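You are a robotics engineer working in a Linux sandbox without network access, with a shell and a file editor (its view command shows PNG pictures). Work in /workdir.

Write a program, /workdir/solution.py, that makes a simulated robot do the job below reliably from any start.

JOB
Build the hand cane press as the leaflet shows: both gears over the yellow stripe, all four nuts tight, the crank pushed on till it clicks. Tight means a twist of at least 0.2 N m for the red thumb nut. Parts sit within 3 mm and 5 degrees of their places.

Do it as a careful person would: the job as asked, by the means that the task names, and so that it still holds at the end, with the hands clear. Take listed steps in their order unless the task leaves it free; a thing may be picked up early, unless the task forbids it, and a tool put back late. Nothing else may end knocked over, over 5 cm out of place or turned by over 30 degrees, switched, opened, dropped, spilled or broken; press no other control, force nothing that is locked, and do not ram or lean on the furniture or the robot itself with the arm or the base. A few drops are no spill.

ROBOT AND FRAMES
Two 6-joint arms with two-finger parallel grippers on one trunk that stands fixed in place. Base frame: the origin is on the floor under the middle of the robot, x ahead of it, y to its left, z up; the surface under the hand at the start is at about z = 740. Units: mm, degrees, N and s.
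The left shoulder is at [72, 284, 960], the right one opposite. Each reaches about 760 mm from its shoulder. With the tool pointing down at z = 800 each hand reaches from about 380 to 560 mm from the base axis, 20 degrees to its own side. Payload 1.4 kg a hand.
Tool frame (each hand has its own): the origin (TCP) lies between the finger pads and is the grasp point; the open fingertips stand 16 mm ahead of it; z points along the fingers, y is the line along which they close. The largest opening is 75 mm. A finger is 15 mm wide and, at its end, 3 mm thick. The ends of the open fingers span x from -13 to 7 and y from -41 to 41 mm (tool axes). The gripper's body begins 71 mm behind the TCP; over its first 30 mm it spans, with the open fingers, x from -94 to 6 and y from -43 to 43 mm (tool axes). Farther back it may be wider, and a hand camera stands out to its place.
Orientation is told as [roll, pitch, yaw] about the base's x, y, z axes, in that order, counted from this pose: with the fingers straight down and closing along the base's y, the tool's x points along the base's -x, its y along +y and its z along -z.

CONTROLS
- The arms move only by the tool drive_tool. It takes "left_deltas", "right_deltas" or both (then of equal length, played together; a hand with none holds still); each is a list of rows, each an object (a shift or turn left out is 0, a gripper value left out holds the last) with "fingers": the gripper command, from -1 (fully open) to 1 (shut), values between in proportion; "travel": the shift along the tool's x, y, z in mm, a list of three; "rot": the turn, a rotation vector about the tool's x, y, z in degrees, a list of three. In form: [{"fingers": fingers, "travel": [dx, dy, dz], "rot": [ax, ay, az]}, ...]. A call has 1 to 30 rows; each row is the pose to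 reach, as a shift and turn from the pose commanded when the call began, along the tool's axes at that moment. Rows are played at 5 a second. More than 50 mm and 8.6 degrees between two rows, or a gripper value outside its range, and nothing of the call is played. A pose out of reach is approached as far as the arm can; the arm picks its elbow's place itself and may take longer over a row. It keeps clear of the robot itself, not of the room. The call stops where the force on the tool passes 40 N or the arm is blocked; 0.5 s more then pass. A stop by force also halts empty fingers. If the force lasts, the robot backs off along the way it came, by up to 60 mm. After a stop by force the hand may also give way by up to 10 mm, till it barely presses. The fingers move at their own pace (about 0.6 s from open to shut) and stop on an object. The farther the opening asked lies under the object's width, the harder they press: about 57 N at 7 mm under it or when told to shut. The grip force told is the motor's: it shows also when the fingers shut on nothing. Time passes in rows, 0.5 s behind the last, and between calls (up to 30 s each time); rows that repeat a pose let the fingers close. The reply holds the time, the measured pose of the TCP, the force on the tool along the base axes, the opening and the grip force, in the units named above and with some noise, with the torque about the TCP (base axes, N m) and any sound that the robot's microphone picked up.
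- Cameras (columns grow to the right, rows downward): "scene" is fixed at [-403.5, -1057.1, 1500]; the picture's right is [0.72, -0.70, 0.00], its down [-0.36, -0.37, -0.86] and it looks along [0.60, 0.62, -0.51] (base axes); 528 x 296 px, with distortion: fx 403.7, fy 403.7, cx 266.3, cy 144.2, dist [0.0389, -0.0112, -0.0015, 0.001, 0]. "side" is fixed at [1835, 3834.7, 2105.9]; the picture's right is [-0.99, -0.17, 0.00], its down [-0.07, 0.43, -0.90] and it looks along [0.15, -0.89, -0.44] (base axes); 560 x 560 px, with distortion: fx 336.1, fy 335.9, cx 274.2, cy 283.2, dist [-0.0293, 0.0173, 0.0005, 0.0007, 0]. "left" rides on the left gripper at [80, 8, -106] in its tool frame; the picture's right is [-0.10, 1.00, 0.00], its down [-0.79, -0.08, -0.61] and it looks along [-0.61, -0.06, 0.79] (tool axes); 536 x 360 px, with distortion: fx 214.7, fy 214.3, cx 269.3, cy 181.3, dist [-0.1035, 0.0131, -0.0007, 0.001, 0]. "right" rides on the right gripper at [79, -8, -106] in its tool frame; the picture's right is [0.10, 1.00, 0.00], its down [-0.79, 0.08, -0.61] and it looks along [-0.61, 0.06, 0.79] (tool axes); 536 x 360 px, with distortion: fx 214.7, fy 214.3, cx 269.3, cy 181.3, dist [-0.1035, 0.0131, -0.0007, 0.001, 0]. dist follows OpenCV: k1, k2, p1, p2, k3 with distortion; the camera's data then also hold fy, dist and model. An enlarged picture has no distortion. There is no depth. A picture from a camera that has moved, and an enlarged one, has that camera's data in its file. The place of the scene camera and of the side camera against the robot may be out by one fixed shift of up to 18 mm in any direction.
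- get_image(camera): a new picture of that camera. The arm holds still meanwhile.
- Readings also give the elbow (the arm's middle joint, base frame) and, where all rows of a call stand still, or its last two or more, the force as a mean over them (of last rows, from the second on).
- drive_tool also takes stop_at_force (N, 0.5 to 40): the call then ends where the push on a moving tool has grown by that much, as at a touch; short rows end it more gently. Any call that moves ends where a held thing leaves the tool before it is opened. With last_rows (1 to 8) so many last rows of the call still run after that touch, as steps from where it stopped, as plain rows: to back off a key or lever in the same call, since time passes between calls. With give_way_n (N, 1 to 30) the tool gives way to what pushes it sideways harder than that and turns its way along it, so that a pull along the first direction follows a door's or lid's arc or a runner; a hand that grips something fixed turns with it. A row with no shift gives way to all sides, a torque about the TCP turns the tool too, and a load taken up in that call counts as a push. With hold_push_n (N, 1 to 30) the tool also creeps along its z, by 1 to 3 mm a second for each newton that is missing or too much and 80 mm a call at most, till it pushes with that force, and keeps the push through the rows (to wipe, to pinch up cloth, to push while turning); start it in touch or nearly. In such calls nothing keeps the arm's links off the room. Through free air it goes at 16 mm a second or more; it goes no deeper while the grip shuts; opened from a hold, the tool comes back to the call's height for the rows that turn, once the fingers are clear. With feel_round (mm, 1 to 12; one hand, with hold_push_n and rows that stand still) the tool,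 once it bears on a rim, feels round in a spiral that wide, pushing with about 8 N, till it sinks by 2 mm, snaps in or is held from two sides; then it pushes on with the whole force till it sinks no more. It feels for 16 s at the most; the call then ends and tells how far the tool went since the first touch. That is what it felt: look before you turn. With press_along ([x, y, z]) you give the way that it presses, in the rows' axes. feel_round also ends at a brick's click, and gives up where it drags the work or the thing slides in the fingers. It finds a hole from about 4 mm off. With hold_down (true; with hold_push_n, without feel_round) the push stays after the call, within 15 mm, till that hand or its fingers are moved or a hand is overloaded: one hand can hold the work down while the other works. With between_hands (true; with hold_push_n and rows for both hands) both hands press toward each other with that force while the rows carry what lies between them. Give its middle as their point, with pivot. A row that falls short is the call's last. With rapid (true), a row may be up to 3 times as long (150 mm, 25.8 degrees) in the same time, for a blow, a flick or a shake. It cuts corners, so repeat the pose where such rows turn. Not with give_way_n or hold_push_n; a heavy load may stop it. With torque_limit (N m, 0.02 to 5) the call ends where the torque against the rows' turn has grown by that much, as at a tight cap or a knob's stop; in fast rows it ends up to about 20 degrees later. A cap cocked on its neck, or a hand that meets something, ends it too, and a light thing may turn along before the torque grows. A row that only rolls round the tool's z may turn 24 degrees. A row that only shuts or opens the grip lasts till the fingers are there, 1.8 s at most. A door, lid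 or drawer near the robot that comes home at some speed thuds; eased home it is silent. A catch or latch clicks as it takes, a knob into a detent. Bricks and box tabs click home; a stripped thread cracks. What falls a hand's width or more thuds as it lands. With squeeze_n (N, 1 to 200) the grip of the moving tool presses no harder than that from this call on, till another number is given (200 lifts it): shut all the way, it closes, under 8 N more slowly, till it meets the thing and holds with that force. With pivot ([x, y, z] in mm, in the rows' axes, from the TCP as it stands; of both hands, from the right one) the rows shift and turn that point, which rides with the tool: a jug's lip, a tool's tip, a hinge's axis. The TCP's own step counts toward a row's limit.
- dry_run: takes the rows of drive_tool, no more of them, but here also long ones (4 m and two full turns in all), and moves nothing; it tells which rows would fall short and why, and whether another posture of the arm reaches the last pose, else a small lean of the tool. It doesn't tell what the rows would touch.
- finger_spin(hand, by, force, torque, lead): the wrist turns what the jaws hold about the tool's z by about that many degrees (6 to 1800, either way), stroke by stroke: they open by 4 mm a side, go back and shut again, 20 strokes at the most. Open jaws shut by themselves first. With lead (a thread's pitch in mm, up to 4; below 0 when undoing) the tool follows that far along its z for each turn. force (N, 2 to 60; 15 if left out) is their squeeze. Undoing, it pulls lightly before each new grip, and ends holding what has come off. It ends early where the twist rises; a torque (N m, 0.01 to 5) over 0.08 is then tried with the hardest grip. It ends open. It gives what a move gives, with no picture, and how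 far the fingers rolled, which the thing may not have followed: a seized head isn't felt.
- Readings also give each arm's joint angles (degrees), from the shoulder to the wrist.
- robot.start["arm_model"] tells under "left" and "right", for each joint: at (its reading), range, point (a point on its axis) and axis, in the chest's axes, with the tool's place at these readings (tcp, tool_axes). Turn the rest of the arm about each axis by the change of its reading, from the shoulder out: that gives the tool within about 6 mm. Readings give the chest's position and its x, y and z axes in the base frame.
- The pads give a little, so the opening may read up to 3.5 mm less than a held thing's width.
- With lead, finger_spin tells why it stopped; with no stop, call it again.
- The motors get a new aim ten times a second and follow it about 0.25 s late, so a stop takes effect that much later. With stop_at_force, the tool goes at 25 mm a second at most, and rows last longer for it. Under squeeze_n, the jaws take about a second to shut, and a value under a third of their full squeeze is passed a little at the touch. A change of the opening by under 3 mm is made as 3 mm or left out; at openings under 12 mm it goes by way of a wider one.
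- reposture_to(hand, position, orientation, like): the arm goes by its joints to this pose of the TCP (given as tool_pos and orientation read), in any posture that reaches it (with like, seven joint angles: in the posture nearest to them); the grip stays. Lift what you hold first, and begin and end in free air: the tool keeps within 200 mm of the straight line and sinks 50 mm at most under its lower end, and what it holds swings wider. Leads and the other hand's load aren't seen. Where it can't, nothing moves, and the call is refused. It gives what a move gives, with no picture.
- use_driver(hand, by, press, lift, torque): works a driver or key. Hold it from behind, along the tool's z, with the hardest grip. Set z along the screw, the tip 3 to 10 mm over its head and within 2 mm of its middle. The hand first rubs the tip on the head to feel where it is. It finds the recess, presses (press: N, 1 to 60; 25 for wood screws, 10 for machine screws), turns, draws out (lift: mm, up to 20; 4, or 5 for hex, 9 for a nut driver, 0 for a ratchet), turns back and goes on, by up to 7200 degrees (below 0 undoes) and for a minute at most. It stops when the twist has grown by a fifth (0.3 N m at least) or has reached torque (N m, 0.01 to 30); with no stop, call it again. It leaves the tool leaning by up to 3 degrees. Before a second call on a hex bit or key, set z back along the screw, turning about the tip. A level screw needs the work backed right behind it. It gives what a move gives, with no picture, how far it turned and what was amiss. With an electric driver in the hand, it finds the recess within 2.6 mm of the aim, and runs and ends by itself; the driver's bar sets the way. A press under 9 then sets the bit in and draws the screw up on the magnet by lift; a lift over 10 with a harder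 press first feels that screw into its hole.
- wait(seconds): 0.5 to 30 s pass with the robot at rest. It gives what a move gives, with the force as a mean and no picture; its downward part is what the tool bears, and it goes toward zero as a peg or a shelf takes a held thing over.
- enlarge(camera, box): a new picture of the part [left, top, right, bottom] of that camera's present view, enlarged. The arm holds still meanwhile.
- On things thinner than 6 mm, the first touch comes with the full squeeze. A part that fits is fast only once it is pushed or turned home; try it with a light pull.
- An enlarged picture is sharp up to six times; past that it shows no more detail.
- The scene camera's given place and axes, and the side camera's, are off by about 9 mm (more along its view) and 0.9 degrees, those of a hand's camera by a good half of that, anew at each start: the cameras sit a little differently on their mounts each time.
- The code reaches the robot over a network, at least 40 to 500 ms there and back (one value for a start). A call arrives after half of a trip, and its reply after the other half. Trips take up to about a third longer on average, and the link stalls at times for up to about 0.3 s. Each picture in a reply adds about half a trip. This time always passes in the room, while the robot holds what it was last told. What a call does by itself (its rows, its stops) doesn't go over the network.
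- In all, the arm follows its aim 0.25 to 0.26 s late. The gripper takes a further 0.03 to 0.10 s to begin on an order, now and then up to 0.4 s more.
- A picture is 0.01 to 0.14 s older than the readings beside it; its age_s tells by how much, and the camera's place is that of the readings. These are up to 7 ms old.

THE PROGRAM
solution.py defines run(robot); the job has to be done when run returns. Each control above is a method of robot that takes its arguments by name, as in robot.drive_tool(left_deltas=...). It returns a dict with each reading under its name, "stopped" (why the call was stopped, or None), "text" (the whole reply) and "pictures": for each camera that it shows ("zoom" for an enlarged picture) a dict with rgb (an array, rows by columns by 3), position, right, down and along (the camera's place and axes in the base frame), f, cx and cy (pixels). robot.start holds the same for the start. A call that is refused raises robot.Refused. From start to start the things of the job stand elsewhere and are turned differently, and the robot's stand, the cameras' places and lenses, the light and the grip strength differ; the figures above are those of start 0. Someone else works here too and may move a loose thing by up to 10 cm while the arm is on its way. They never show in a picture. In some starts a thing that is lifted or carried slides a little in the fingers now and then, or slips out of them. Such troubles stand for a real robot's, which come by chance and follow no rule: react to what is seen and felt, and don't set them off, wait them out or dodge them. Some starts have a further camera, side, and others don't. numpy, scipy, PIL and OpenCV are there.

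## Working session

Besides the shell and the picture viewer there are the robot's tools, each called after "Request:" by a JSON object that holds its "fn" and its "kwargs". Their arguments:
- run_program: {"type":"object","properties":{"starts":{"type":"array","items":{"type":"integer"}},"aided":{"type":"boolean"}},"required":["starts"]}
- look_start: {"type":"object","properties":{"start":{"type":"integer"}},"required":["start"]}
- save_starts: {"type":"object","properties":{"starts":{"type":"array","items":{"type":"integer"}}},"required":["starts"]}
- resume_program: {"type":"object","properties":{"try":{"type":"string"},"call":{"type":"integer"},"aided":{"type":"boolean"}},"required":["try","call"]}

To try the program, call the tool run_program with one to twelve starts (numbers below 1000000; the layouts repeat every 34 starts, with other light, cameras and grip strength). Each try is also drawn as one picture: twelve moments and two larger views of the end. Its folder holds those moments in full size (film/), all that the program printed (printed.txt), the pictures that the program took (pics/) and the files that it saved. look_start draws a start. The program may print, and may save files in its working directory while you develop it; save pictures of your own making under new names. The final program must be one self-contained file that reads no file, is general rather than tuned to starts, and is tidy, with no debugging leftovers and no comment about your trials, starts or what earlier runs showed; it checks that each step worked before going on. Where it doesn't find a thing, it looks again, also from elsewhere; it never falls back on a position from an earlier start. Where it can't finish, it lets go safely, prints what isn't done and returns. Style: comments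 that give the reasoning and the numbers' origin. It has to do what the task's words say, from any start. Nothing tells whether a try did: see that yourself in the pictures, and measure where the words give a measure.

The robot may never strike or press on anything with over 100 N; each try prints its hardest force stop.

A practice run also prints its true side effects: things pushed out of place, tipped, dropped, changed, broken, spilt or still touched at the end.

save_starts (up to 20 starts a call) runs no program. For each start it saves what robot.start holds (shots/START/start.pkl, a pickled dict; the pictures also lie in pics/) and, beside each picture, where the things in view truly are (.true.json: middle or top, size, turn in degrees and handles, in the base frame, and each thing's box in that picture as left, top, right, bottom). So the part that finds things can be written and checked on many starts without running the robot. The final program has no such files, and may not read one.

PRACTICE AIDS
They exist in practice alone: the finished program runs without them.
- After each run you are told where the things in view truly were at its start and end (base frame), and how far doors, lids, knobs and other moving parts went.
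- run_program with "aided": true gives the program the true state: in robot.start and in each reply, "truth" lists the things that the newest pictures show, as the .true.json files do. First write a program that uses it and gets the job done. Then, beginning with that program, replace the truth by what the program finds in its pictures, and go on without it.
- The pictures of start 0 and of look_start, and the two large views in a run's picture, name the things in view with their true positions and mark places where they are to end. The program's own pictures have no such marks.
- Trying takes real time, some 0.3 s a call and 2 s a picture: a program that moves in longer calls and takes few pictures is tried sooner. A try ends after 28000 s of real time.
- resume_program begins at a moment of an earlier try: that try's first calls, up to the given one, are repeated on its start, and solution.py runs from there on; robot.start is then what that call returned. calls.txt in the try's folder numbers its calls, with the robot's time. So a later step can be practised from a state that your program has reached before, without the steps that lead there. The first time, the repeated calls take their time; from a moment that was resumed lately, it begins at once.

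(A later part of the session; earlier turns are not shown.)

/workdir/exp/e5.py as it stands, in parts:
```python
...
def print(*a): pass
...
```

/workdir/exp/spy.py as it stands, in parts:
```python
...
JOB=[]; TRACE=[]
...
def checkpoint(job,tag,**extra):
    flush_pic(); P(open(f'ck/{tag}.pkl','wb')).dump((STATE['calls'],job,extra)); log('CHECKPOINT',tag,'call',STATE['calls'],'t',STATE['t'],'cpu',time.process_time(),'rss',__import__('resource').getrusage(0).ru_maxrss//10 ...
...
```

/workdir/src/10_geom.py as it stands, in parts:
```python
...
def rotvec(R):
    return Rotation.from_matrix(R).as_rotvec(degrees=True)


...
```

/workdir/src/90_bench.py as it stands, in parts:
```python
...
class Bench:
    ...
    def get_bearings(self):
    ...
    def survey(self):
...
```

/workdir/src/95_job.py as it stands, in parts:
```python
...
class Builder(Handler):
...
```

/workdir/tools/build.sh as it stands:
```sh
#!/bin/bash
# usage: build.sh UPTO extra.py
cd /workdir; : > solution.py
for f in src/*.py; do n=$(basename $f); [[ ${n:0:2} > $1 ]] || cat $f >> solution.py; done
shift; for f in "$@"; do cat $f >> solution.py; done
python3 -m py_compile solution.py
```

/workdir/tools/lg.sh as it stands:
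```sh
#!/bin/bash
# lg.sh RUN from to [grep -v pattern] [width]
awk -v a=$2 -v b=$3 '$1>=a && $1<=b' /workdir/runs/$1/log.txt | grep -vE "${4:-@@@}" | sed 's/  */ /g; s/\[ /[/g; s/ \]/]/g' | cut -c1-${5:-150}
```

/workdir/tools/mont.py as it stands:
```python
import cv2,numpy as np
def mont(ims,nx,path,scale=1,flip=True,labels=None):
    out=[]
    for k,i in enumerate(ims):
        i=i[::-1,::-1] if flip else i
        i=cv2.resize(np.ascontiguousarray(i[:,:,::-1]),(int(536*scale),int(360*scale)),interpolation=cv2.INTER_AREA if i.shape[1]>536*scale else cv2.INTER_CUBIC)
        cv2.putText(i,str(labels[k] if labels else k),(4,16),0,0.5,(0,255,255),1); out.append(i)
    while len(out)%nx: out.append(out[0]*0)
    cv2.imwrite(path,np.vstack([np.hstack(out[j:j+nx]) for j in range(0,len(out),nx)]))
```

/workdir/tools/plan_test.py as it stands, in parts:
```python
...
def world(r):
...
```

View /workdir/runs/026_start15/film.png

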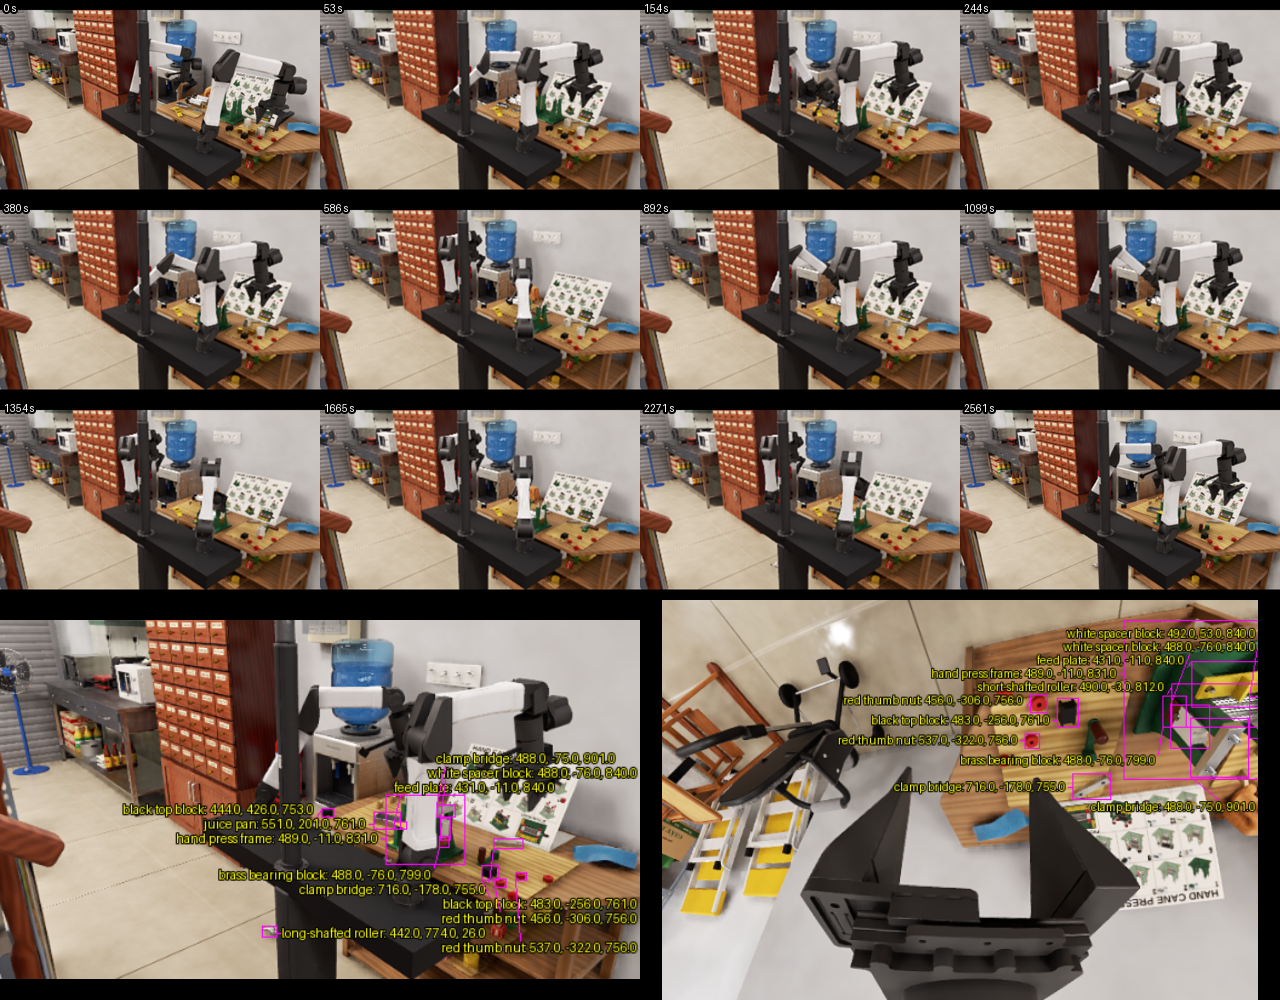

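```bash
cd /workdir && tools/lg.sh 026_start15 56 250 'fit \[|sight|check_hold|glide|settle|arch|best|inspect|let_go|grip|empty_h|both|view_fr|overview|note_p|search ->|put_down ->' 110 | head -60
```

```text
 56 tour -> .
 56 found feed plate [439.4 286.2 761.] up [0.1 -0.1 1.]
 56 found nut [528.3 -312.8 752.8] up [-0. -0. 1.]
 56 found nut [443.1 -301.7 753.4] up [-0. 0. 1.]
 56 found nut [566.7 -376.6 753.5] up [-0. -0. 1.]
 56 found brass block [509.5 -188.9 760.3] up [-0. -0. 1.]
 56 found long roller [723.5 286.3 779.7] up [-0. -0. 1.]
 56 found short roller [634. 287.6 779.2] up [-0. 0. 1.]
 56 found pan [536.1 329.2 760.3] up [-0. -0. 1.]
 56 found strainer [564.9 199.8 758.3] up [-0. -0. 1.]
 56 found white block [621. -171.3 771.6] up [-0. -0. 1.]
 56 found white block [568.7 -294.8 772.4] up [-0. -0. 1.]
 56 found bridge [706.5 -245.5 750.2] up [0. -0. 1.]
 56 found bridge [703.3 -169. 751.8] up [0. 0. 1.]
 56 found black block [472. -250.5 757.] up [-0. -0. 1.]
 56 found crank [669.5 -299.5 759.4] up [-0. 1. 0.]
 56 found brass block [543.7 -251. 759.4] up [-0. -0. 1.]
 56 found black block [495.6 -127.6 760.9] up [-0. 0.3 1.]
 56 found nut [417.2 -359.5 755.4] up [1. 0. -0.]
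 56 survey -> None
 56 CHECKPOINT survey call 56 t 78.80 cpu 19.26 rss 364 00:02:33
 56 draw_near .
 56 move black block@[495.6 -127.6 758.6] . ((.,T[651.6 -0.6 740.]),(.,T[471.6 -1.9 740.]))
 56 take black block@[495.6 -127.6 758.6] 1 .
 65 take -> (112,0)
 65 put_down left T[423.5 432.8 752.8]
 72 move -> True
 72 drag T[471.6 -1.9 740.] 12
 80 pull (left,right) T[471.6 -1.9 740.]
 97 pull -> None
 99 drag -> None
 109 draw_near -> None
 109 CHECKPOINT near call 109 t 166.80 cpu 22.55 rss 364 00:04:20
 109 fit_one (pan>[0. 0. 28.])
 109 put_in (pan>[0. 0. 28.])
 109 fetch (pan>[0. 0. 28.])
 109 move pan@[536.1 329.2 761.8] .
 109 take pan@[536.1 329.2 761.8] 1 .
 118 take -> (488,0)
 118 put_down left T[681.5 14.6 753.3]
 125 move -> True
 125 move pan@[684.7 15.4 754.2] .
 125 take pan@[684.7 15.4 754.2] 1 .
 133 take -> (490,0)
 133 put_down left T[681.5 14.6 753.3]
 140 move -> True
 140 move pan@[683.3 13.8 753.6] .
 140 take pan@[683.3 13.8 753.6] 1 .
 148 take -> (490,0)
 148 put_down left T[681.5 14.6 753.3]
 155 move -> True
 155 move pan@[680.5 14.8 753.4] .
 155 take pan@[680.5 14.8 753.4] 1 .
 162 take -> (490,0)
 162 put_down left T[681.5 14.6 753.3]
 169 move -> True
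 169 move pan@[683. 13.4 753.9] .
 169 take pan@[683. 13.4 753.9] 1 .
 178 take -> (490,0)
 178 put_down left T[681.5 14.6 753.3]
```

```bash
cd /workdir && cat tools/plan_test.py; cat tools/dev.py | head -60; ls shots | wc -l; ls runs/*/ck/survey.pkl | tr '\n' ' '
```

```text
import sys; sys.path.insert(0,'/workdir/tools')
from dev import *
t=time.time(); load_src('85',globals()); print('load',time.time()-t,len(HAND_SAMPLES),[(k.name,k.grips.shape[:2]) for k in SOUGHT])
K={k.name:k for k in [*SOUGHT,LONG]}
def world(r):
    table,boards,F,parts=pickle.load(open(f'/workdir/runs/{r}/world.pkl','rb'))
    G=Ground.__new__(Ground); G.bench,G.table,G.boards=F,table,boards
    G.cells=apply(F,np.stack(np.meshgrid(np.arange(-570, 570, 3.), np.arange(-390, 240, 3.), [4.]), -1)[:, :, 0])
    W=World(F,G); W.parts=[Part(K[n],T) for n,T in parts]; W.fixtures=[(CRADLES,p.pose) for p in W.parts if p.kind in(SHORT,LONG)]
    for p in W.parts:
        if p.kind not in (SHORT,LONG):
            low=p.pose[2,3]+p.kind.lowest(p.pose[:3,:3]); g=G.height(apply(p.pose,p.kind.shape.corners)); p.pose[2,3]-=(apply(p.pose,p.kind.shape.corners)[:,2]-g).min()
    return W
def desc(T,F):
    L=inv(F)@T; return f"tilt{np.degrees(np.arccos(-T[2,2])):.0f} x{L[:3,0].round(1)}"
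def simulate(W,verbose=False):
    steps=leaflet()
    for step in steps:
        for n in range(1 if step[0].kind is CRANK else len(step)):
            places=step if step[0].kind is CRANK else [p for p in step if p.part is None]; kind=step[0].kind; t=time.time()
            plans={s:np.array([W.place_costs(s,p,W.press) for p in places]) for s in(1,-1)}; E={s:p[:,0].min(0) for s,p in plans.items()}; msg=''
            cand=[p for p in W.parts if p.kind is kind and not p.fitted]
            if not cand: print(kind.name,'missing'); continue
            for hop in range(4):
                ST={(p,s):W.pick_costs(s,p)[0] for p in cand for s in(1,-1)}
                D={k:v.min(1)+E[k[1]].min(1)+kind.grip_costs for k,v in ST.items()}; p,s=min(D,key=lambda k:D[k].min()); c=D[p,s].min()
                if c<np.inf: break
                p=min(cand,key=lambda p:min(ST[p,s].min() for s in(1,-1))); st=W.stopover(p,{s:ST[p,s] for s in E},E)
                msg+=f' | at {p.middle.round()} up {p.pose[2,:3].round(1)} start '+' '.join(f'{ST[p,s].min():.1f}/{W.table_costs(s,kind,p.pose@kind.grips,[]).min():.1f}/{W.reach_costs(s,p.pose@kind.grips).min():.1f}' for s in(1,-1))+(f' stop {st[0]:.1f} side{st[1]} at{st[2][:3,3].round()}' if st else ' NONE')
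                if not st: break
                p.pose=st[2]
            place=places[0]
            if c<np.inf:
                i=D[p,s].argmin(); j=E[s][i].argmin(); k=plans[s][:,0,i,j].argmin(); place=places[k]
                msg+=f' | direct {c:.1f} side{s} drop{plans[s][k,1,i,j]:.0f} {kind.grips[i,j][:3,3].round()} '+desc(W.press@place.pose@kind.grips[i,j],W.press)+(f' spin{rotvec(place.pose[:3,:3])[0]:.0f}' if kind is CRANK else '')
            p.fitted=True; p.pose=place.pose; place.part=p
            if kind is NUT:
                o=[(W.strokes(s,place,next(pinches((0,0,3),Y_AXIS,-UP,26,[a],[9]))[0]).max(),s,a) for s in(1,-1) for a in range(-40,41,5)]
                o=max(o,key=lambda o:min(o[0],200)-abs(o[2])); msg+=f' stroke {o}'
                if o[0]<120: msg+=' start'
            if verbose or 'start' in msg or c>14 or kind is CRANK: print(f'{kind.name:12s}{place.pose[:2,3]} t{time.time()-t:.1f} goal',' '.join(f'{E[s].min():.1f}' for s in E),msg,flush=True)
if __name__=='__main__':
  for r in sys.argv[1:]:
    if r=='-v': continue
    W=world(r); F=W.press; d=np.clip(F[0,3]-435,0,175); W.press=F@shift(y=-d); print('==',r,W.press[:2,3]); simulate(W,'-v' in sys.argv)
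import sys,pickle,glob,time,os
os.environ['OPENBLAS_NUM_THREADS']='1'
sys.path.insert(0,'/workdir/tools')
from mont import mont
import numpy as np, cv2
np.set_printoptions(precision=2,suppress=True,linewidth=200)
def load_src(upto='99',g=None):
    g={} if g is None else g
    for f in sorted(glob.glob('/workdir/src/*.py')):
        if f.split('/')[-1][:2]<=upto: exec(compile(open(f).read(),f,'exec'),g)
    def overlay(pic,S,T,im=None,col=(255,0,255),screens=(),gamma=0.8):
        if im is None: im=(255*np.clip(pic.rgb/255,0,1)**gamma).astype(np.uint8)
        k,_=S.seen_edges(g['apply'](g['inv'](T),pic.eye)); X=g['apply'](T,S.points[k]); X=X[pic.shows(X,screens)]
        for a,b in pic.project(X)[0].round().astype(int): cv2.circle(im,(int(a),int(b)),0,col)
        return im
    g['overlay']=overlay
    return g
def data(run):
    D=pickle.load(open(f'/workdir/runs/{run}/data.pkl','rb'))
    if os.path.exists(f'/workdir/runs/{run}/cal.pkl'): D.update(pickle.load(open(f'/workdir/runs/{run}/cal.pkl','rb')))
    for s in D['log']:
        if s['pic']['rgb'].ndim<3: s['pic']['rgb']=cv2.imdecode(s['pic']['rgb'],1)
    return D
def mont(ims,nx,path='/workdir/view/a.png',w=400,h=280,flip=True,labels=None):
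    out=[]
    for k,i in enumerate(ims):
        i=i[::-1,::-1] if flip else i
        if i.ndim==2: i=np.dstack([i]*3)
        s=min(w/i.shape[1],h/i.shape[0]); j=cv2.resize(np.ascontiguousarray(i[:,:,::-1]),None,fx=s,fy=s,interpolation=cv2.INTER_AREA if s<1 else cv2.INTER_CUBIC)[:h,:w]
        c=np.zeros((h,w,3),np.uint8); c[:j.shape[0],:j.shape[1]]=j
        cv2.putText(c,str(labels[k] if labels else k),(4,14),0,0.45,(0,255,255),1); out.append(c)
    while len(out)%nx: out.append(out[0]*0)
    cv2.imwrite(path,np.vstack([np.hstack(out[j:j+nx]) for j in range(0,len(out),nx)]))
def shapefit(g,build,P,free,views,iters=3,reaches=(4,3),prior=2.0,pitch=2.0,plain=None,colour=None,minsc=0.45,most=600):
    # views: [pic,T,stiffness,belief,screens]
    for it in range(iters):
        S=g['Shape'](*build(P),pitch=pitch)
        if plain: S.plain=plain(S.points)
        dC=[]
        for n in free:
            pc,mk=build({**P,n:P[n]+1e-3}); dC.append((np.vstack(list(pc)+[m for m,_ in mk])-S.corners)/1e-3)
        dC=np.array(dC); A=np.eye(len(free))/prior**2; b=np.zeros(len(free)); sc=[]
        for v in views:
            T,s,e=g['fit'](v[0],S,v[1],v[2],reaches,colour,v[4],v[3],most); sc.append(s)
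            if s<minsc: continue
            step=g['gap'](v[1]*0+T,T); v[1]=T
            e=g['Edges'](v[0],S,T,reaches[-1],colour,v[4],most); pull=g['gap'](T,v[3]); e.solve([1.3,1.0],v[2],pull); k=e.index
            dX=(dC[:,S.ends[k,0]]*(1-S.part[k])+dC[:,S.ends[k,1]]*S.part[k])@T[:3,:3].T
            Jp=(dX*e.J[:,:3]).sum(2).T; w=e.trust; Hi=np.linalg.inv(e.information+v[2]); B=(Jp.T*w)@e.J
            A+=(Jp.T*w)@Jp-B@Hi@B.T; b+=(Jp.T*w)@e.aim-B@Hi@((e.J.T*w)@e.aim+v[2]@pull)
        d=np.linalg.solve(A,b)
        for n,x in zip(free,d): P[n]=P[n]+1.3*x
    sd=np.sqrt(np.diag(np.linalg.inv(A)))
    print(' '.join(f'{n}={P[n]:.2f}' for n,s in zip(free,sd)),'| score',np.mean(sc).round(3),len(sc))
    return S
RUNS=sorted(r.split('/')[-2] for r in glob.glob('/workdir/runs/01[3-6]_*/data.pkl'))
def truth_of(run):
    from truth import load
    return load(int(run.split('start')[1])%34)
def picture(g,D,s):
34
runs/015_start2/ck/survey.pkl runs/015_start5/ck/survey.pkl runs/024_start1/ck/survey.pkl runs/024_start10/ck/survey.pkl runs/024_start12/ck/survey.pkl runs/024_start17/ck/survey.pkl runs/024_start2/ck/survey.pkl runs/024_start21/ck/survey.pkl runs/024_start3/ck/survey.pkl runs/024_start4/ck/survey.pkl runs/024_start5/ck/survey.pkl runs/024_start9/ck/survey.pkl runs/026_start11/ck/survey.pkl runs/026_start13/ck/survey.pkl runs/026_start14/ck/survey.pkl runs/026_start15/ck/survey.pkl runs/026_start16/ck/survey.pkl runs/026_start18/ck/survey.pkl runs/026_start19/ck/survey.pkl runs/026_start6/ck/survey.pkl runs/026_start7/ck/survey.pkl runs/026_start8/ck/survey.pkl 
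```

```bash
cd /workdir && sed -n '/^class Ground/,/^def [a-z]/p' src/75_find.py | head -90; sed -n '/^class Part/,/^def /p' src/75_find.py
```

```text
class Ground:
    """The table top and the two boards as convex outlines in the base's x and y, from their colours."""
    CELL = 3.0

    def __init__(self, pictures, bench):
        self.bench = bench
        cells = np.stack(np.meshgrid(np.arange(-570, 570, self.CELL), np.arange(-390, 240, self.CELL), [BOARD / 2]), -1)[:, :, 0]
        self.cells = apply(bench, cells)
        votes = np.zeros((3,) + cells.shape[:2])
        for picture in pictures:
            u, depth = picture.project(self.cells)
            hidden = np.any([outline_mask(picture, shape, T) for shape, T, _ in picture.screens + [(FRAME, bench, 0)]], axis=0)
            weight = picture.inside(u) * (1 - sample(hidden.astype(np.float32), u)) * (300 / np.maximum(depth, 150)) ** 4
            votes += weight * np.array([np.ones_like(weight), *[sample(picture.colour(c), u) for c in ('wood', 'board')]])
        seen, wood, board = votes
        board = self.patches(board > 0.5 * seen + 0.01, 5)
        self.boards = [self.rectangle(self.cells[half]) for half in (board & (cells[..., 0] < 0), board & (cells[..., 0] > 0))
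                       if half.sum() * self.CELL ** 2 > 100 ** 2]
        self.table = cv2.convexHull(self.cells[board | self.patches(wood > 0.5 * seen + 0.01, 11)][:, :2].astype(np.float32))[:, 0]

    def patches(self, mask, thinnest):
        """A mask without streaks under so many cells wide, and without patches under 60 mm square."""
        mask = cv2.morphologyEx(mask.astype(np.uint8), cv2.MORPH_CLOSE, np.ones((3, 3)))
        labels, stats = cv2.connectedComponentsWithStats(cv2.morphologyEx(mask, cv2.MORPH_OPEN, np.ones((thinnest,) * 2)))[1:3]
        return (labels > 0) & (stats[:, 4] * self.CELL ** 2 > 60 ** 2)[labels]

    @staticmethod
    def rectangle(points):
        """The rectangle round the points along whose sides most of them lie; parts may hide its corners."""
        turns = rot('z', np.arange(0, 90, 0.5))[:, :2, :2]
        turned = points[::3, :2] @ turns
        low, high = turned.min(1), turned.max(1)
        k = ((turned < low[:, None] + 10) | (turned > high[:, None] - 10)).sum((1, 2)).argmax()
        return np.array([low[k], (high[k, 0], low[k, 1]), high[k], (low[k, 0], high[k, 1])]) @ turns[k].T

    @staticmethod
    def within(outline, points):
        """How far points lie inside a convex outline, in mm."""
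        inward = unit((np.roll(outline, -1, axis=0) - outline) @ [[0, 1], [-1, 0]])
        inward *= np.sign(np.sum((outline.mean(0) - outline) * inward, axis=1))[:, None]
        return (points[..., :2] @ inward.T - np.sum(outline * inward, axis=1)).min(-1)

    def on_board(self, points):
        return np.max([self.within(b, points) for b in self.boards] + [np.full(points.shape[:-1], -1e3)], axis=0)

    def height(self, points):
        """The level of what lies beneath; a board's edge is known to a few mm only."""
        return TABLE_Z + BOARD * ramp(self.on_board(points), -5, -1)

    def beyond(self, points):
        """How far points lie behind the far edge of the nearer board, where the leaflet and the wall begin."""
        local = apply(inv(self.bench), points)
        ends = [apply(inv(self.bench), np.c_[b, np.zeros(4)]) for b in self.boards]
        far = [max([e[:, 1].max() for e in ends if s * e[:, 0].mean() > 0] + [80]) for s in (-1, 1)]
        return local[..., 1] - np.where(local[..., 0] < -150, far[0], far[1])

    def zone(self, picture):
        """The pixels in which a part that lies on the table could show."""
        points = picture.on_level(np.dstack(np.indices(picture.size[::-1])[::-1]), TABLE_Z + 15)
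        return (self.within(self.table, points) > -15) & (self.beyond(points) < 12)


def long_end(pictures, T):
class Part:
    def __init__(self, kind, T):
        self.kind, self.pose, self.fitted = kind, T, False
        self.rise = 0.0      # how much higher than that it showed in the last close look, by the arm's errors

    @property
    def middle(self):
        return apply(self.pose, self.kind.shape.middle)

    def overlaps(self, other):
        """Whether the two would fill the same room, so that one of them is a mistake."""
        small, large = sorted((self, other), key=lambda part: part.kind.shape.radius)
        points = apply(inv(large.pose) @ small.pose, small.kind.shape.skin[::5])
        return np.mean(large.kind.shape.distance(points) < 3) > 0.3


class Ground:
    """The table top and the two boards as convex outlines in the base's x and y, from their colours."""
    CELL = 3.0

    def __init__(self, pictures, bench):
        self.bench = bench
        cells = np.stack(np.meshgrid(np.arange(-570, 570, self.CELL), np.arange(-390, 240, self.CELL), [BOARD / 2]), -1)[:, :, 0]
        self.cells = apply(bench, cells)
        votes = np.zeros((3,) + cells.shape[:2])
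        for picture in pictures:
            u, depth = picture.project(self.cells)
            hidden = np.any([outline_mask(picture, shape, T) for shape, T, _ in picture.screens + [(FRAME, bench, 0)]], axis=0)
            weight = picture.inside(u) * (1 - sample(hidden.astype(np.float32), u)) * (300 / np.maximum(depth, 150)) ** 4
            votes += weight * np.array([np.ones_like(weight), *[sample(picture.colour(c), u) for c in ('wood', 'board')]])
        seen, wood, board = votes
        board = self.patches(board > 0.5 * seen + 0.01, 5)
        self.boards = [self.rectangle(self.cells[half]) for half in (board & (cells[..., 0] < 0), board & (cells[..., 0] > 0))
                       if half.sum() * self.CELL ** 2 > 100 ** 2]
        self.table = cv2.convexHull(self.cells[board | self.patches(wood > 0.5 * seen + 0.01, 11)][:, :2].astype(np.float32))[:, 0]

    def patches(self, mask, thinnest):
        """A mask without streaks under so many cells wide, and without patches under 60 mm square."""
        mask = cv2.morphologyEx(mask.astype(np.uint8), cv2.MORPH_CLOSE, np.ones((3, 3)))
        labels, stats = cv2.connectedComponentsWithStats(cv2.morphologyEx(mask, cv2.MORPH_OPEN, np.ones((thinnest,) * 2)))[1:3]
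        return (labels > 0) & (stats[:, 4] * self.CELL ** 2 > 60 ** 2)[labels]

    @staticmethod
    def rectangle(points):
        """The rectangle round the points along whose sides most of them lie; parts may hide its corners."""
        turns = rot('z', np.arange(0, 90, 0.5))[:, :2, :2]
        turned = points[::3, :2] @ turns
        low, high = turned.min(1), turned.max(1)
        k = ((turned < low[:, None] + 10) | (turned > high[:, None] - 10)).sum((1, 2)).argmax()
        return np.array([low[k], (high[k, 0], low[k, 1]), high[k], (low[k, 0], high[k, 1])]) @ turns[k].T

    @staticmethod
    def within(outline, points):
        """How far points lie inside a convex outline, in mm."""
        inward = unit((np.roll(outline, -1, axis=0) - outline) @ [[0, 1], [-1, 0]])
        inward *= np.sign(np.sum((outline.mean(0) - outline) * inward, axis=1))[:, None]
        return (points[..., :2] @ inward.T - np.sum(outline * inward, axis=1)).min(-1)

    def on_board(self, points):
        return np.max([self.within(b, points) for b in self.boards] + [np.full(points.shape[:-1], -1e3)], axis=0)

    def height(self, points):
        """The level of what lies beneath; a board's edge is known to a few mm only."""
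        return TABLE_Z + BOARD * ramp(self.on_board(points), -5, -1)

    def beyond(self, points):
        """How far points lie behind the far edge of the nearer board, where the leaflet and the wall begin."""
        local = apply(inv(self.bench), points)
        ends = [apply(inv(self.bench), np.c_[b, np.zeros(4)]) for b in self.boards]
        far = [max([e[:, 1].max() for e in ends if s * e[:, 0].mean() > 0] + [80]) for s in (-1, 1)]
        return local[..., 1] - np.where(local[..., 0] < -150, far[0], far[1])

    def zone(self, picture):
        """The pixels in which a part that lies on the table could show."""
        points = picture.on_level(np.dstack(np.indices(picture.size[::-1])[::-1]), TABLE_Z + 15)
        return (self.within(self.table, points) > -15) & (self.beyond(points) < 12)


def long_end(pictures, T):
```

```bash
cd /workdir && cat > exp/r0.py <<'E'
@guarded
def run(robot):
    job=Builder(robot); JOB[:]=[job]
    job.get_bearings(); job.survey(); checkpoint(job,'survey')
    print(len(job.world.parts),job.world.press[:2,3],rotvec(job.world.press[:3,:3])[2])
E
tools/build.sh 99 exp/spy.py exp/r0.py; grep CHECKPOINT runs/026_start15/log.txt | awk '{printf "%s@%s ",$3,$1}'; echo; tools/lg.sh 026_start15 335 400 'sight|check_hold|arch|inspect|let_go|grip|empty_h|line_up [lr-]|advance [lr]' 125 | head -64
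```

```text
survey@56 near@109 s0_0@250 s1_0@322 s2_0@351 s2_1@841 s3_0@905 s4_0@1187 s4_1@1222 s5_0@1588 s7_0@1658 s7_1@1770 s9_0@1828 
 335 right glide [475.9 -70.5 922.1] miss [-0.3 -1.9 -3.2 -0.2 0.5 -0.1] F [-2.6 -0.9 -0.9] open 24.80
 336 fit ['frame'] 0.69 828 [-0.1 -0.2 -0.6 -0.1 0.1 0.1]
 337 best brass block 0.83 0.81 [-0. 0. 0. -0.2 -0.3 0.]
 340 right settle [476.3 -70.6 921.5] miss [-0.2 0.1 1.1 -0. 0.1 -0.1] F [7.9 4.8 0.7] open 24.80
 340 HELD line_up [63.9 -0.3 173.9] [-0.1 -0. -0.1] F [7.9 4.8 0.7]
 341 right glide [476.2 -70.7 910.6] miss [1.2 0.5 -0.3 0. -0.3 0.1] F [4.4 2.8 -0.7] open 24.80
 342 right glide [476.1 -70.7 899.7] miss [1.5 1.1 -2.5 0.1 -0.6 -0.] F [3. 1.6 0.] open 24.80
 343 right glide [476.1 -70.7 888.7] miss [1.1 2. 0.3 0.2 -0.7 0.1] F [6.1 3.5 1.4] open 24.80
 344 right glide [476. -70.8 877.8] miss [1.9 0.9 1.3 0.2 -0.6 -0.] F [0.6 1.1 0.] open 24.80
 345 right glide [476. -70.8 866.9] miss [1.6 1.3 2.5 0.2 -0.5 -0.] F [0.2 -0.4 1.] open 24.80
 345 advance -> True
 345 insert -> T[476.6 -5.2 739.8]
 345 HELD insert [62.7 1.7 120.6] [0.5 0.2 -0.] F [0.2 -0.4 1.]
 346 right rattle [476. -70.8 869.4] miss [2.4 -1. 0.9 0. -0.4 -0.2] F [-1.8 -1.9 -3.4] open 24.80
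 349 put_in -> (right,brass block>[64. 0. 58.5])
 349 check_place right brass block>[64. 0. 58.5]
 350 fit ['frame'] 0.69 861 [-3.1 1.5 -0.4 -0.1 0.3 0.1]
 351 best brass block 0.87 0.29 [0.4 0.3 0.1 0.6 -0. 0.1]
 351 check_place -> None
 351 fit_one -> None
 351 TRUTH [490.0, -12.0] -91.00 pulp[-5,-8,25]y0t0 brass[64,0,59]y0t0
 351 CHECKPOINT s2_0 call 351 t 484.10 cpu 35.16 rss 364 00:11:03
 351 fit_one (brass block>[64. 0. 58.5],brass block>[-64. 0. 58.5])
 351 put_in (brass block>[-64. 0. 58.5])
 351 fetch (brass block>[-64. 0. 58.5])
 351 take brass block@[546.3 -245.4 762.4] -1 .
 353 best nut 0.88 1.00 [1.7 -0.5 -1.6 -0.4 -0.1 10.3]
 353 best white block 0.72 0.90 [11.9 3. -3.5 -0.1 -0.4 -1.3]
 353 best white block 0.82 0.97 [5.1 -0.9 -2.5 -0.3 -0.3 -0.7]
 354 best brass block 0.83 1.00 [5.3 -0.1 -2.6 0.3 1.6 -0.2]
 355 right glide [539.4 -249.1 830.] miss [-1.7 -0.9 -6.3 -0.1 0.8 0.] F [6.6 1.7 -1.1] open 37.10
 356 right glide [539.4 -249.4 770.] miss [-2.4 0.6 -1.6 -0. 0.4 0.1] F [1.2 0.3 1.6] open 37.10
 358 right settle [539.4 -249.4 770.] miss [0.6 -0.4 -0.5 0.1 -0.1 -0.3] F [-0.1 0.3 -3.1] open 37.10
 360 right glide [540. -249.5 829.3] miss [0.7 -0.5 1.8 -0. 0.1 -0.] F [-0.9 0.2 -6.6] open 24.80
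 361 best brass block 0.86 0.67 [2.3 2.2 2.5 -0.7 0. 1.]
 361 take -> (104,1)
 361 fetch -> (right,brass block>[-64. 0. 58.5],44.73)
 361 insert right brass block>[-64. 0. 58.5] 44.73
 363 fit ['frame'] 0.71 512 [-1.4 1.7 2.6 0.5 0.4 -0.7]
 364 best brass block 0.88 0.71 [0.1 0.1 -0. 0.1 -0.1 0.4]
 365 right glide [470.4 56.3 923.] miss [-2.8 1.5 0.5 0.3 0.2 0.7] F [0.2 -0.1 0.3] open 24.80
 366 fit ['frame'] 0.71 584 [0.6 -0. 0.3 -0. 0.1 -0.2]
 367 best brass block 0.87 0.68 [-0.3 -0.1 -0. -0. -0.1 -0.1]
 370 right settle [471.7 56.5 923.3] miss [0.5 -0.2 1.7 0.2 -0.1 0.1] F [1.3 0.7 -2.7] open 24.80
 370 HELD line_up [-63.9 0.5 174.5] [0.1 0.2 0.1] F [1.3 0.7 -2.7]
 371 right glide [471.6 56.5 913.4] miss [-1. -0.4 2.3 0.2 -0.1 0.1] F [-2. -2.2 -0.7] open 24.80
 372 right glide [471.5 56.6 903.5] miss [0.5 0.5 8. 0.5 -0.7 0.] F [-0.7 0.8 1.] open 24.80
 373 right rattle [471.5 56.6 903.5] miss [0.3 0.9 1.2 0.6 -0.2 0.3] F [2.7 3.2 0.3] open 24.80
 374 right glide [471.4 56.7 893.5] miss [0.9 1. 6.1 0.7 -0.7 0.3] F [0.7 1.6 2.3] open 24.80
 375 right rattle [471.4 56.7 893.5] miss [-1. 2.6 1.8 0.6 -0.1 0.6] F [2.3 2.4 -0.6] open 24.80
 376 right glide [471.3 56.8 883.6] miss [0.4 1.6 5.2 0.4 -0.5 0.4] F [0.3 -1.2 1.3] open 24.80
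 377 right rattle [471.3 56.8 883.6] miss [0.2 1.4 3.1 0.6 -0.2 0.5] F [-1.5 -1.7 -0.6] open 24.80
 378 right glide [471.3 56.8 873.6] miss [0.9 1.5 5.2 0.6 -0.7 0.4] F [-0.2 0.4 1.1] open 24.80
 379 right rattle [471.3 56.8 873.6] miss [-0.3 2. -0.8 0.5 0.2 0.6] F [-0.8 -2.8 -2.1] open 24.80
 380 right glide [471.2 56.9 863.7] miss [0.8 1.9 6.1 0.5 -0.5 0.5] F [0.4 0.4 1.9] open 24.80
 381 right rattle [471.2 56.9 863.7] miss [-0.6 2.3 0.6 0.5 0.2 0.7] F [-5. -7.3 -1.2] open 24.80
 382 right glide [471.1 57. 853.8] miss [1.4 1.1 9.5 0.4 -0.5 0.2] F [2.4 4.6 2.1] open 24.80
 383 right rattle [471.1 57. 853.8] miss [0.9 1.5 9. 0.1 -0.8 0.2] F [-1.3 -1.1 1.3] open 24.80
 384 right rattle [471.1 57. 853.8] miss [0.7 1.6 7.9 0.1 -0.7 0.2] F [-1.1 0.5 4.6] open 24.80
 384 advance -> False
 385 right glide [471.7 56.5 923.3] miss [0.6 -1.2 0.8 -0.2 -0.2 -0.2] F [3.4 6. -4.3] open 24.80
 386 fit ['frame'] 0.73 577 [0.8 -0.5 1. 0.1 -0.1 -0.1]
 387 best brass block 0.89 0.64 [0.2 -0. -0. -0.1 0.1 -0.2]
 388 right settle [474.2 55.8 924.4] miss [-0.2 -0.9 0.6 -0.2 -0.1 0.1] F [2. 3.1 -1.4] open 24.80
```

```bash
cd /workdir && tools/lg.sh 026_start15 1222 1410 'sight|check_hold|inspect|let_go|empty_h|line_up [lr-]|advance [lr]|fit \[|settle|best|hardest|rattle|^ *12[6-9]|^ *13[0-6]' 150 | head -60; tools/lg.sh 026_start15 930 965 'sight|check_hold|inspect|let_go|empty_h|line_up [lr-]|advance [lr]|fit \[|settle|best|hardest' 125 | head -30
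```

```text
1222 check_place -> None
1222 fit_one -> None
1222 TRUTH [489.0, -11.0] -92.00 short[-8,1,72]y-90t90 pulp[-5,-8,25]y1t0 brass[65,1,59]y0t0 white[64,1,100]y0t0 brass[-64,1,59]y0t0 white[-63,0,100]y
1222 CHECKPOINT s4_1 call 1222 t 1696.60 cpu 60.50 rss 364 00:48:01
1222 fit_one (long roller>[0. 0. 126.5])
1222 put_in (long roller>[0. 0. 126.5])
1222 fetch (long roller>[0. 0. 126.5])
1222 take long roller@[723.5 286.3 779.7] 1 .
1223 right arch [-20. -8. 92. 78. 0. 0.] miss [-2.4 0.7 0.5 -0.3 0. 0.7] dq [0.12, -0.53, 0.32, 0.16, 0.08, -0.64]
1224 left arch [2.3 52.3 79.1 3.1 25.6 79.3] miss [2.8 -0.6 7.4 0.1 -0.8 -0.] dq [-0.11, -0.48, -0.36, 0.04, -0.13, -0.01]
1226 left glide [678.9 291.6 829.9] miss [0.8 3.1 1.5 0.8 -0.4 0.3] F [4.5 1.1 -1.3] open 59.00
1227 left glide [716.4 301.2 784.] miss [0.7 -2.6 6.2 -0.1 -0.2 -0.3] F [-10.8 -0.4 1.9] open 59.00
1230 left grip 0 -> 50.40 56.7 moved [0.3 0.9 0.8 0.3 -0.2 -0.2]
1231 !! drive_tool stopped in row 7 (left hand): the arm was blocked; the commanded pose is now the measured one stopped in row 7 (left hand): the arm
1231 left glide [716.4 302.9 846.3] miss [-20.2 0.4 -35.6 0.2 6.6 0.2] F [-0.3 0.4 -3.2] open 49.30
1232 take -> (53,1)
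1232 fetch -> (left,long roller>[0. 0. 126.5],0.00)
1232 insert left long roller>[0. 0. 126.5] 0.00
1233 left arch [-33.5 32.3 66.8 51.8 16.6 55.1] miss [-8.5 0.8 -0. 0.1 -5.7 -1.5] dq [-1.5, -6.37, 11.39, -9.23, -2.81, 1.72]
1236 left glide [479.1 6.7 935.1] miss [-3.7 1.9 3.3 0.3 -5.6 -1.3] F [-5.9 3.4 -6.5] open 49.30
1239 left glide [477.5 8.7 934.8] miss [-4.3 2.7 -4.1 0.7 -4.7 -1.1] F [-4.2 2. -8.5] open 49.30
1243 left glide [476.3 7.6 935.8] miss [-3.5 4. -0.8 -0.1 -3.7 -0.5] F [-8. 4. -7.2] open 49.30
1247 left glide [475.9 6.9 935.8] miss [-1.7 5.5 -3.6 0. -3.5 -0.1] F [-4.5 3.5 -7.] open 49.30
1251 left glide [476. 7.7 936.3] miss [-0.9 5.5 -6.1 0.1 -3.1 0.] F [-3.2 0.9 -6.1] open 49.30
1252 HELD line_up [-6. 0.5 181.9] [3.7 0.3 -0.4] F [0.2 -0.8 -6.3]
1253 left glide [476.1 7.5 926.5] miss [0.2 4.9 -1.5 -0.3 -3.8 -0.2] F [-8.3 4.9 -7.5] open 49.30
1254 left glide [476.2 7.4 916.7] miss [1.4 4.5 -2. -0.4 -3.5 -0.1] F [-7.3 4.7 -7.1] open 49.30
1255 left glide [476.3 7.2 906.9] miss [1.1 4.8 -0.6 -0.4 -3.7 -0.1] F [-3.1 2.6 -5.5] open 49.30
1255 advance -> True
1258 left glide [476.4 9.1 906.8] miss [2.2 4.4 -0.8 -0.2 -3.6 -0.1] F [-6.6 3.1 -5.7] open 49.30
1372 left glide [476.5 4.3 905.8] miss [0.8 3.4 -2.3 -0.2 -3.2 -0.8] F [-6.5 3. -6.3] open 49.00
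1376 left glide [476.7 4.9 905.8] miss [1.2 3.2 -2.5 0.1 -3.3 -0.6] F [-10.2 5.2 -6.6] open 49.00
1380 left glide [476.2 4.1 905.8] miss [0.8 3.7 -2. -0.2 -3.4 -0.7] F [-9.5 5.2 -5.9] open 49.00
1381 HELD line_up [-1.2 2.1 153.4] [3.7 0.2 -0.6] F [0. 0.2 -6.6]
1382 left glide [476.3 3.9 895.7] miss [4.2 3.3 3.7 -0.3 -3.9 -0.4] F [-6.1 3.5 -4.1] open 49.00
1384 left glide [476.4 3.8 885.6] miss [3.9 3.3 12.2 -1.1 -4. -0.9] F [-8.1 5.1 -1.4] open 49.00
1386 advance -> False
1387 left glide [475.9 8.1 905.7] miss [0.3 1.6 -9.1 -0.8 -2.6 -0.8] F [3.2 -1.5 -6.2] open 49.00
1387 MISHAP the long roller has slid too far in the fingers
1389 put_down left T[613.8 480.1 767.3]
1390 !! drive_tool stopped in row 16 (left hand): the force on the tool passed its limit at 62 N (the readings are from after the stop); the commanded
1390 left arch [22.6 52.9 65.7 28.8 20.7 28.9] miss [12. 1.5 46.7 -1.6 -5.7 -0.5] dq [0.8, -3.68, -1.4, 0.0, 3.79, -1.15]
1391 left arch [22.6 52.9 65.7 28.8 20.7 28.9] miss [12.3 1.6 44. -1.3 -5.6 -0.4] dq [0.68, -3.53, -1.13, -0.45, 3.32, -1.18]
1393 !! drive_tool stopped in row 12 (left hand): the force on the tool passed its limit at 43 N (the readings are from after the stop); the commanded
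1393 left glide [601. 482.8 777.2] miss [2.8 -1.1 88.2 -3.1 -5.1 -1.6] F [-1. 0. -2.] open 49.00
1394 left glide [601. 482.8 771.2] miss [1.9 -1.6 2. -2. 1.2 1.] F [-21.6 -6.9 4.6] open 49.00
1396 left grip 62.40 -> 61.90 0.0 moved [-2.3 -2.9 0.8 -1.1 0.6 -0.1]
1397 left glide [601. 482.9 834.2] miss [-3.8 -2.4 -17.2 -2.1 2.6 1.9] F [12.7 7. -2.5] open 62.60
1397 put_down -> None
1397 fit_one (long roller>[0. 0. 126.5])
1397 put_in (long roller>[0. 0. 126.5])
1397 fetch (long roller>[0. 0. 126.5])
1397 take long roller@[620.1 477.6 770.8] 1 .
1398 left arch [15.8 52.6 65.8 30.1 2.9 29.5] miss [-12.5 24.9 -18.5 -0.1 2.8 5.5] dq [2.31, 3.05, -2.3, 1.86, -2.17, -2.39]
1400 left arch [15.1 51.7 67.5 29.1 2.6 29.] miss [-11.1 22.2 -16.7 -0.7 2.3 4.8] dq [2.25, 2.6, -1.79, 1.52, -1.29, -2.18]
1402 left arch [15.1 51.8 67.3 29.1 2.6 29.] miss [-11.5 20.8 -16. -0.9 2.4 4.9] dq [2.16, 2.44, -1.71, 1.7, -1.24, -2.5]
1404 left glide [601. 460.8 829.8] miss [-10.3 20.5 -13.9 -0.8 2.2 5.] F [-1.3 5. -2.2] open 69.10
1405 left glide [603.6 473.8 771.3] miss [-13. 12.8 35.4 -0.1 3.1 5.9] F [-26.8 -6.3 16.7] open 68.00
1406 !! drive_tool stopped in row 2 (left hand): the force on the tool passed its limit at 41 N (the readings are from after the stop); the commanded 
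1407 left grip 69.00 -> 68.80 0.1 moved [5.5 1.4 1.7 0.1 -1.4 -0.1]
 930 right glide [479.4 -70.7 877.8] miss [0.6 0.4 2.5 0.4 -0.4 -0.2] F [1.2 1.2 2.] open 24.80
 931 right glide [479.3 -70.6 867.] miss [0. 0.7 1. 0.3 -0.2 0.2] F [-0.9 0. 1.9] open 24.80
 932 right glide [479.2 -70.4 856.2] miss [0.6 0.1 6. 0.6 -0.7 -0.1] F [-3.1 0.5 4.7] open 24.80
 933 right rattle [479.2 -70.4 856.2] miss [0.3 0.3 5.5 0.5 -0.7 -0.1] F [-5.2 -3.7 2.1] open 24.80
 934 right rattle [479.2 -70.4 856.2] miss [-0.6 0.9 4.9 0.4 -0.6 0.1] F [-3.3 -1.6 4.7] open 24.80
 934 advance -> False
 935 right glide [479.9 -71.5 942.5] miss [-0.7 1.9 1. 0.4 -0. 0.1] F [-0.6 -0.9 -4.1] open 24.50
 940 HELD line_up [62.5 2.5 186.4] [0.1 0.3 -0.] F [1.4 1.3 -1.]
 941 right glide [480.4 -69.8 933.5] miss [0. -1. 2.2 0.2 -0.4 -0.2] F [1. 1.4 2.8] open 24.50
 942 right glide [480.3 -69.7 922.7] miss [0.1 -0.6 11.8 0. -0.9 -0.1] F [-3.5 -1.2 8.4] open 24.50
 943 right rattle [480.3 -69.7 922.7] miss [-2.3 -0.5 -4.4 -0.4 1. 0.5] F [-0.5 -0.2 -1.] open 24.50
 944 right glide [480.3 -69.6 911.9] miss [-1.4 -1. 0.3 0.1 0.3 0.] F [-0.3 0.4 2.5] open 24.50
 945 right glide [480.2 -69.5 901.1] miss [-1.9 0.3 -0.6 -0. 0.4 0.2] F [0.1 -0.2 1.5] open 24.50
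 946 right glide [480.2 -69.4 890.3] miss [-1.4 -0.2 -0.5 -0.1 0.5 0.2] F [-1.7 -0.4 1.7] open 24.50
 947 right glide [480.1 -69.3 879.5] miss [-1.5 -0.1 -1.7 -0.2 0.6 0.2] F [-0.2 -0.9 2.1] open 24.50
 948 right glide [480.1 -69.2 868.8] miss [-1.2 -0.4 -0.6 -0.1 0.3 0.2] F [-3.2 -3.2 3.] open 24.50
 949 right glide [480. -69. 858.] miss [-1.1 -0.1 6.4 0.1 -0.2 0.] F [-3.9 -1.4 6.3] open 24.50
 950 right rattle [480. -69. 858.] miss [-1.7 -0.7 4.8 -0.1 -0.1 0.1] F [-1.9 -1. 4.6] open 24.50
 951 right rattle [480. -69. 858.] miss [-2.3 -0.5 4.1 -0.1 0. 0.1] F [-3.6 -2.2 6.2] open 24.50
 951 advance -> False
 952 right glide [478.4 -70.1 944.3] miss [-0.2 -1.1 1.3 0. -0.3 -0.1] F [0.3 0.8 -3.7] open 24.80
 954 HELD line_up [64.5 -1.2 186.] [0.9 0.2 -0.2] F [0.3 0.8 -3.7]
 955 right glide [476.9 -71. 933.1] miss [0.3 -0.4 1.6 0.2 -0.4 0.1] F [1.7 1.9 1.] open 24.80
 956 right glide [476.8 -70.9 922.3] miss [1. -0.1 2.7 0.3 -0.6 -0.2] F [1.1 1.6 2.5] open 24.80
 957 right glide [476.8 -70.8 911.5] miss [0.6 0.6 3.4 0.3 -0.6 -0.1] F [0.7 -0.4 2.] open 24.50
 958 right glide [476.7 -70.6 900.7] miss [1.4 -0.4 3.4 0.4 -0.8 -0.2] F [2.2 2.7 2.2] open 24.50
 959 right glide [476.7 -70.5 889.9] miss [0.4 1. 2.5 0.3 -0.7 -0.1] F [-0.1 0.2 2.7] open 24.50
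 960 right glide [476.6 -70.4 879.1] miss [1.5 -0.3 2.6 0.5 -0.7 -0.2] F [-0.3 0.8 2.] open 24.50
 961 right glide [476.6 -70.3 868.4] miss [1. 0.8 3.1 0.3 -0.5 -0.1] F [1.8 0.5 3.1] open 24.50
 962 right glide [476.5 -70.2 857.6] miss [1.7 0.5 5.7 0.7 -0.9 -0.] F [-0.7 0.3 3.3] open 24.50
```

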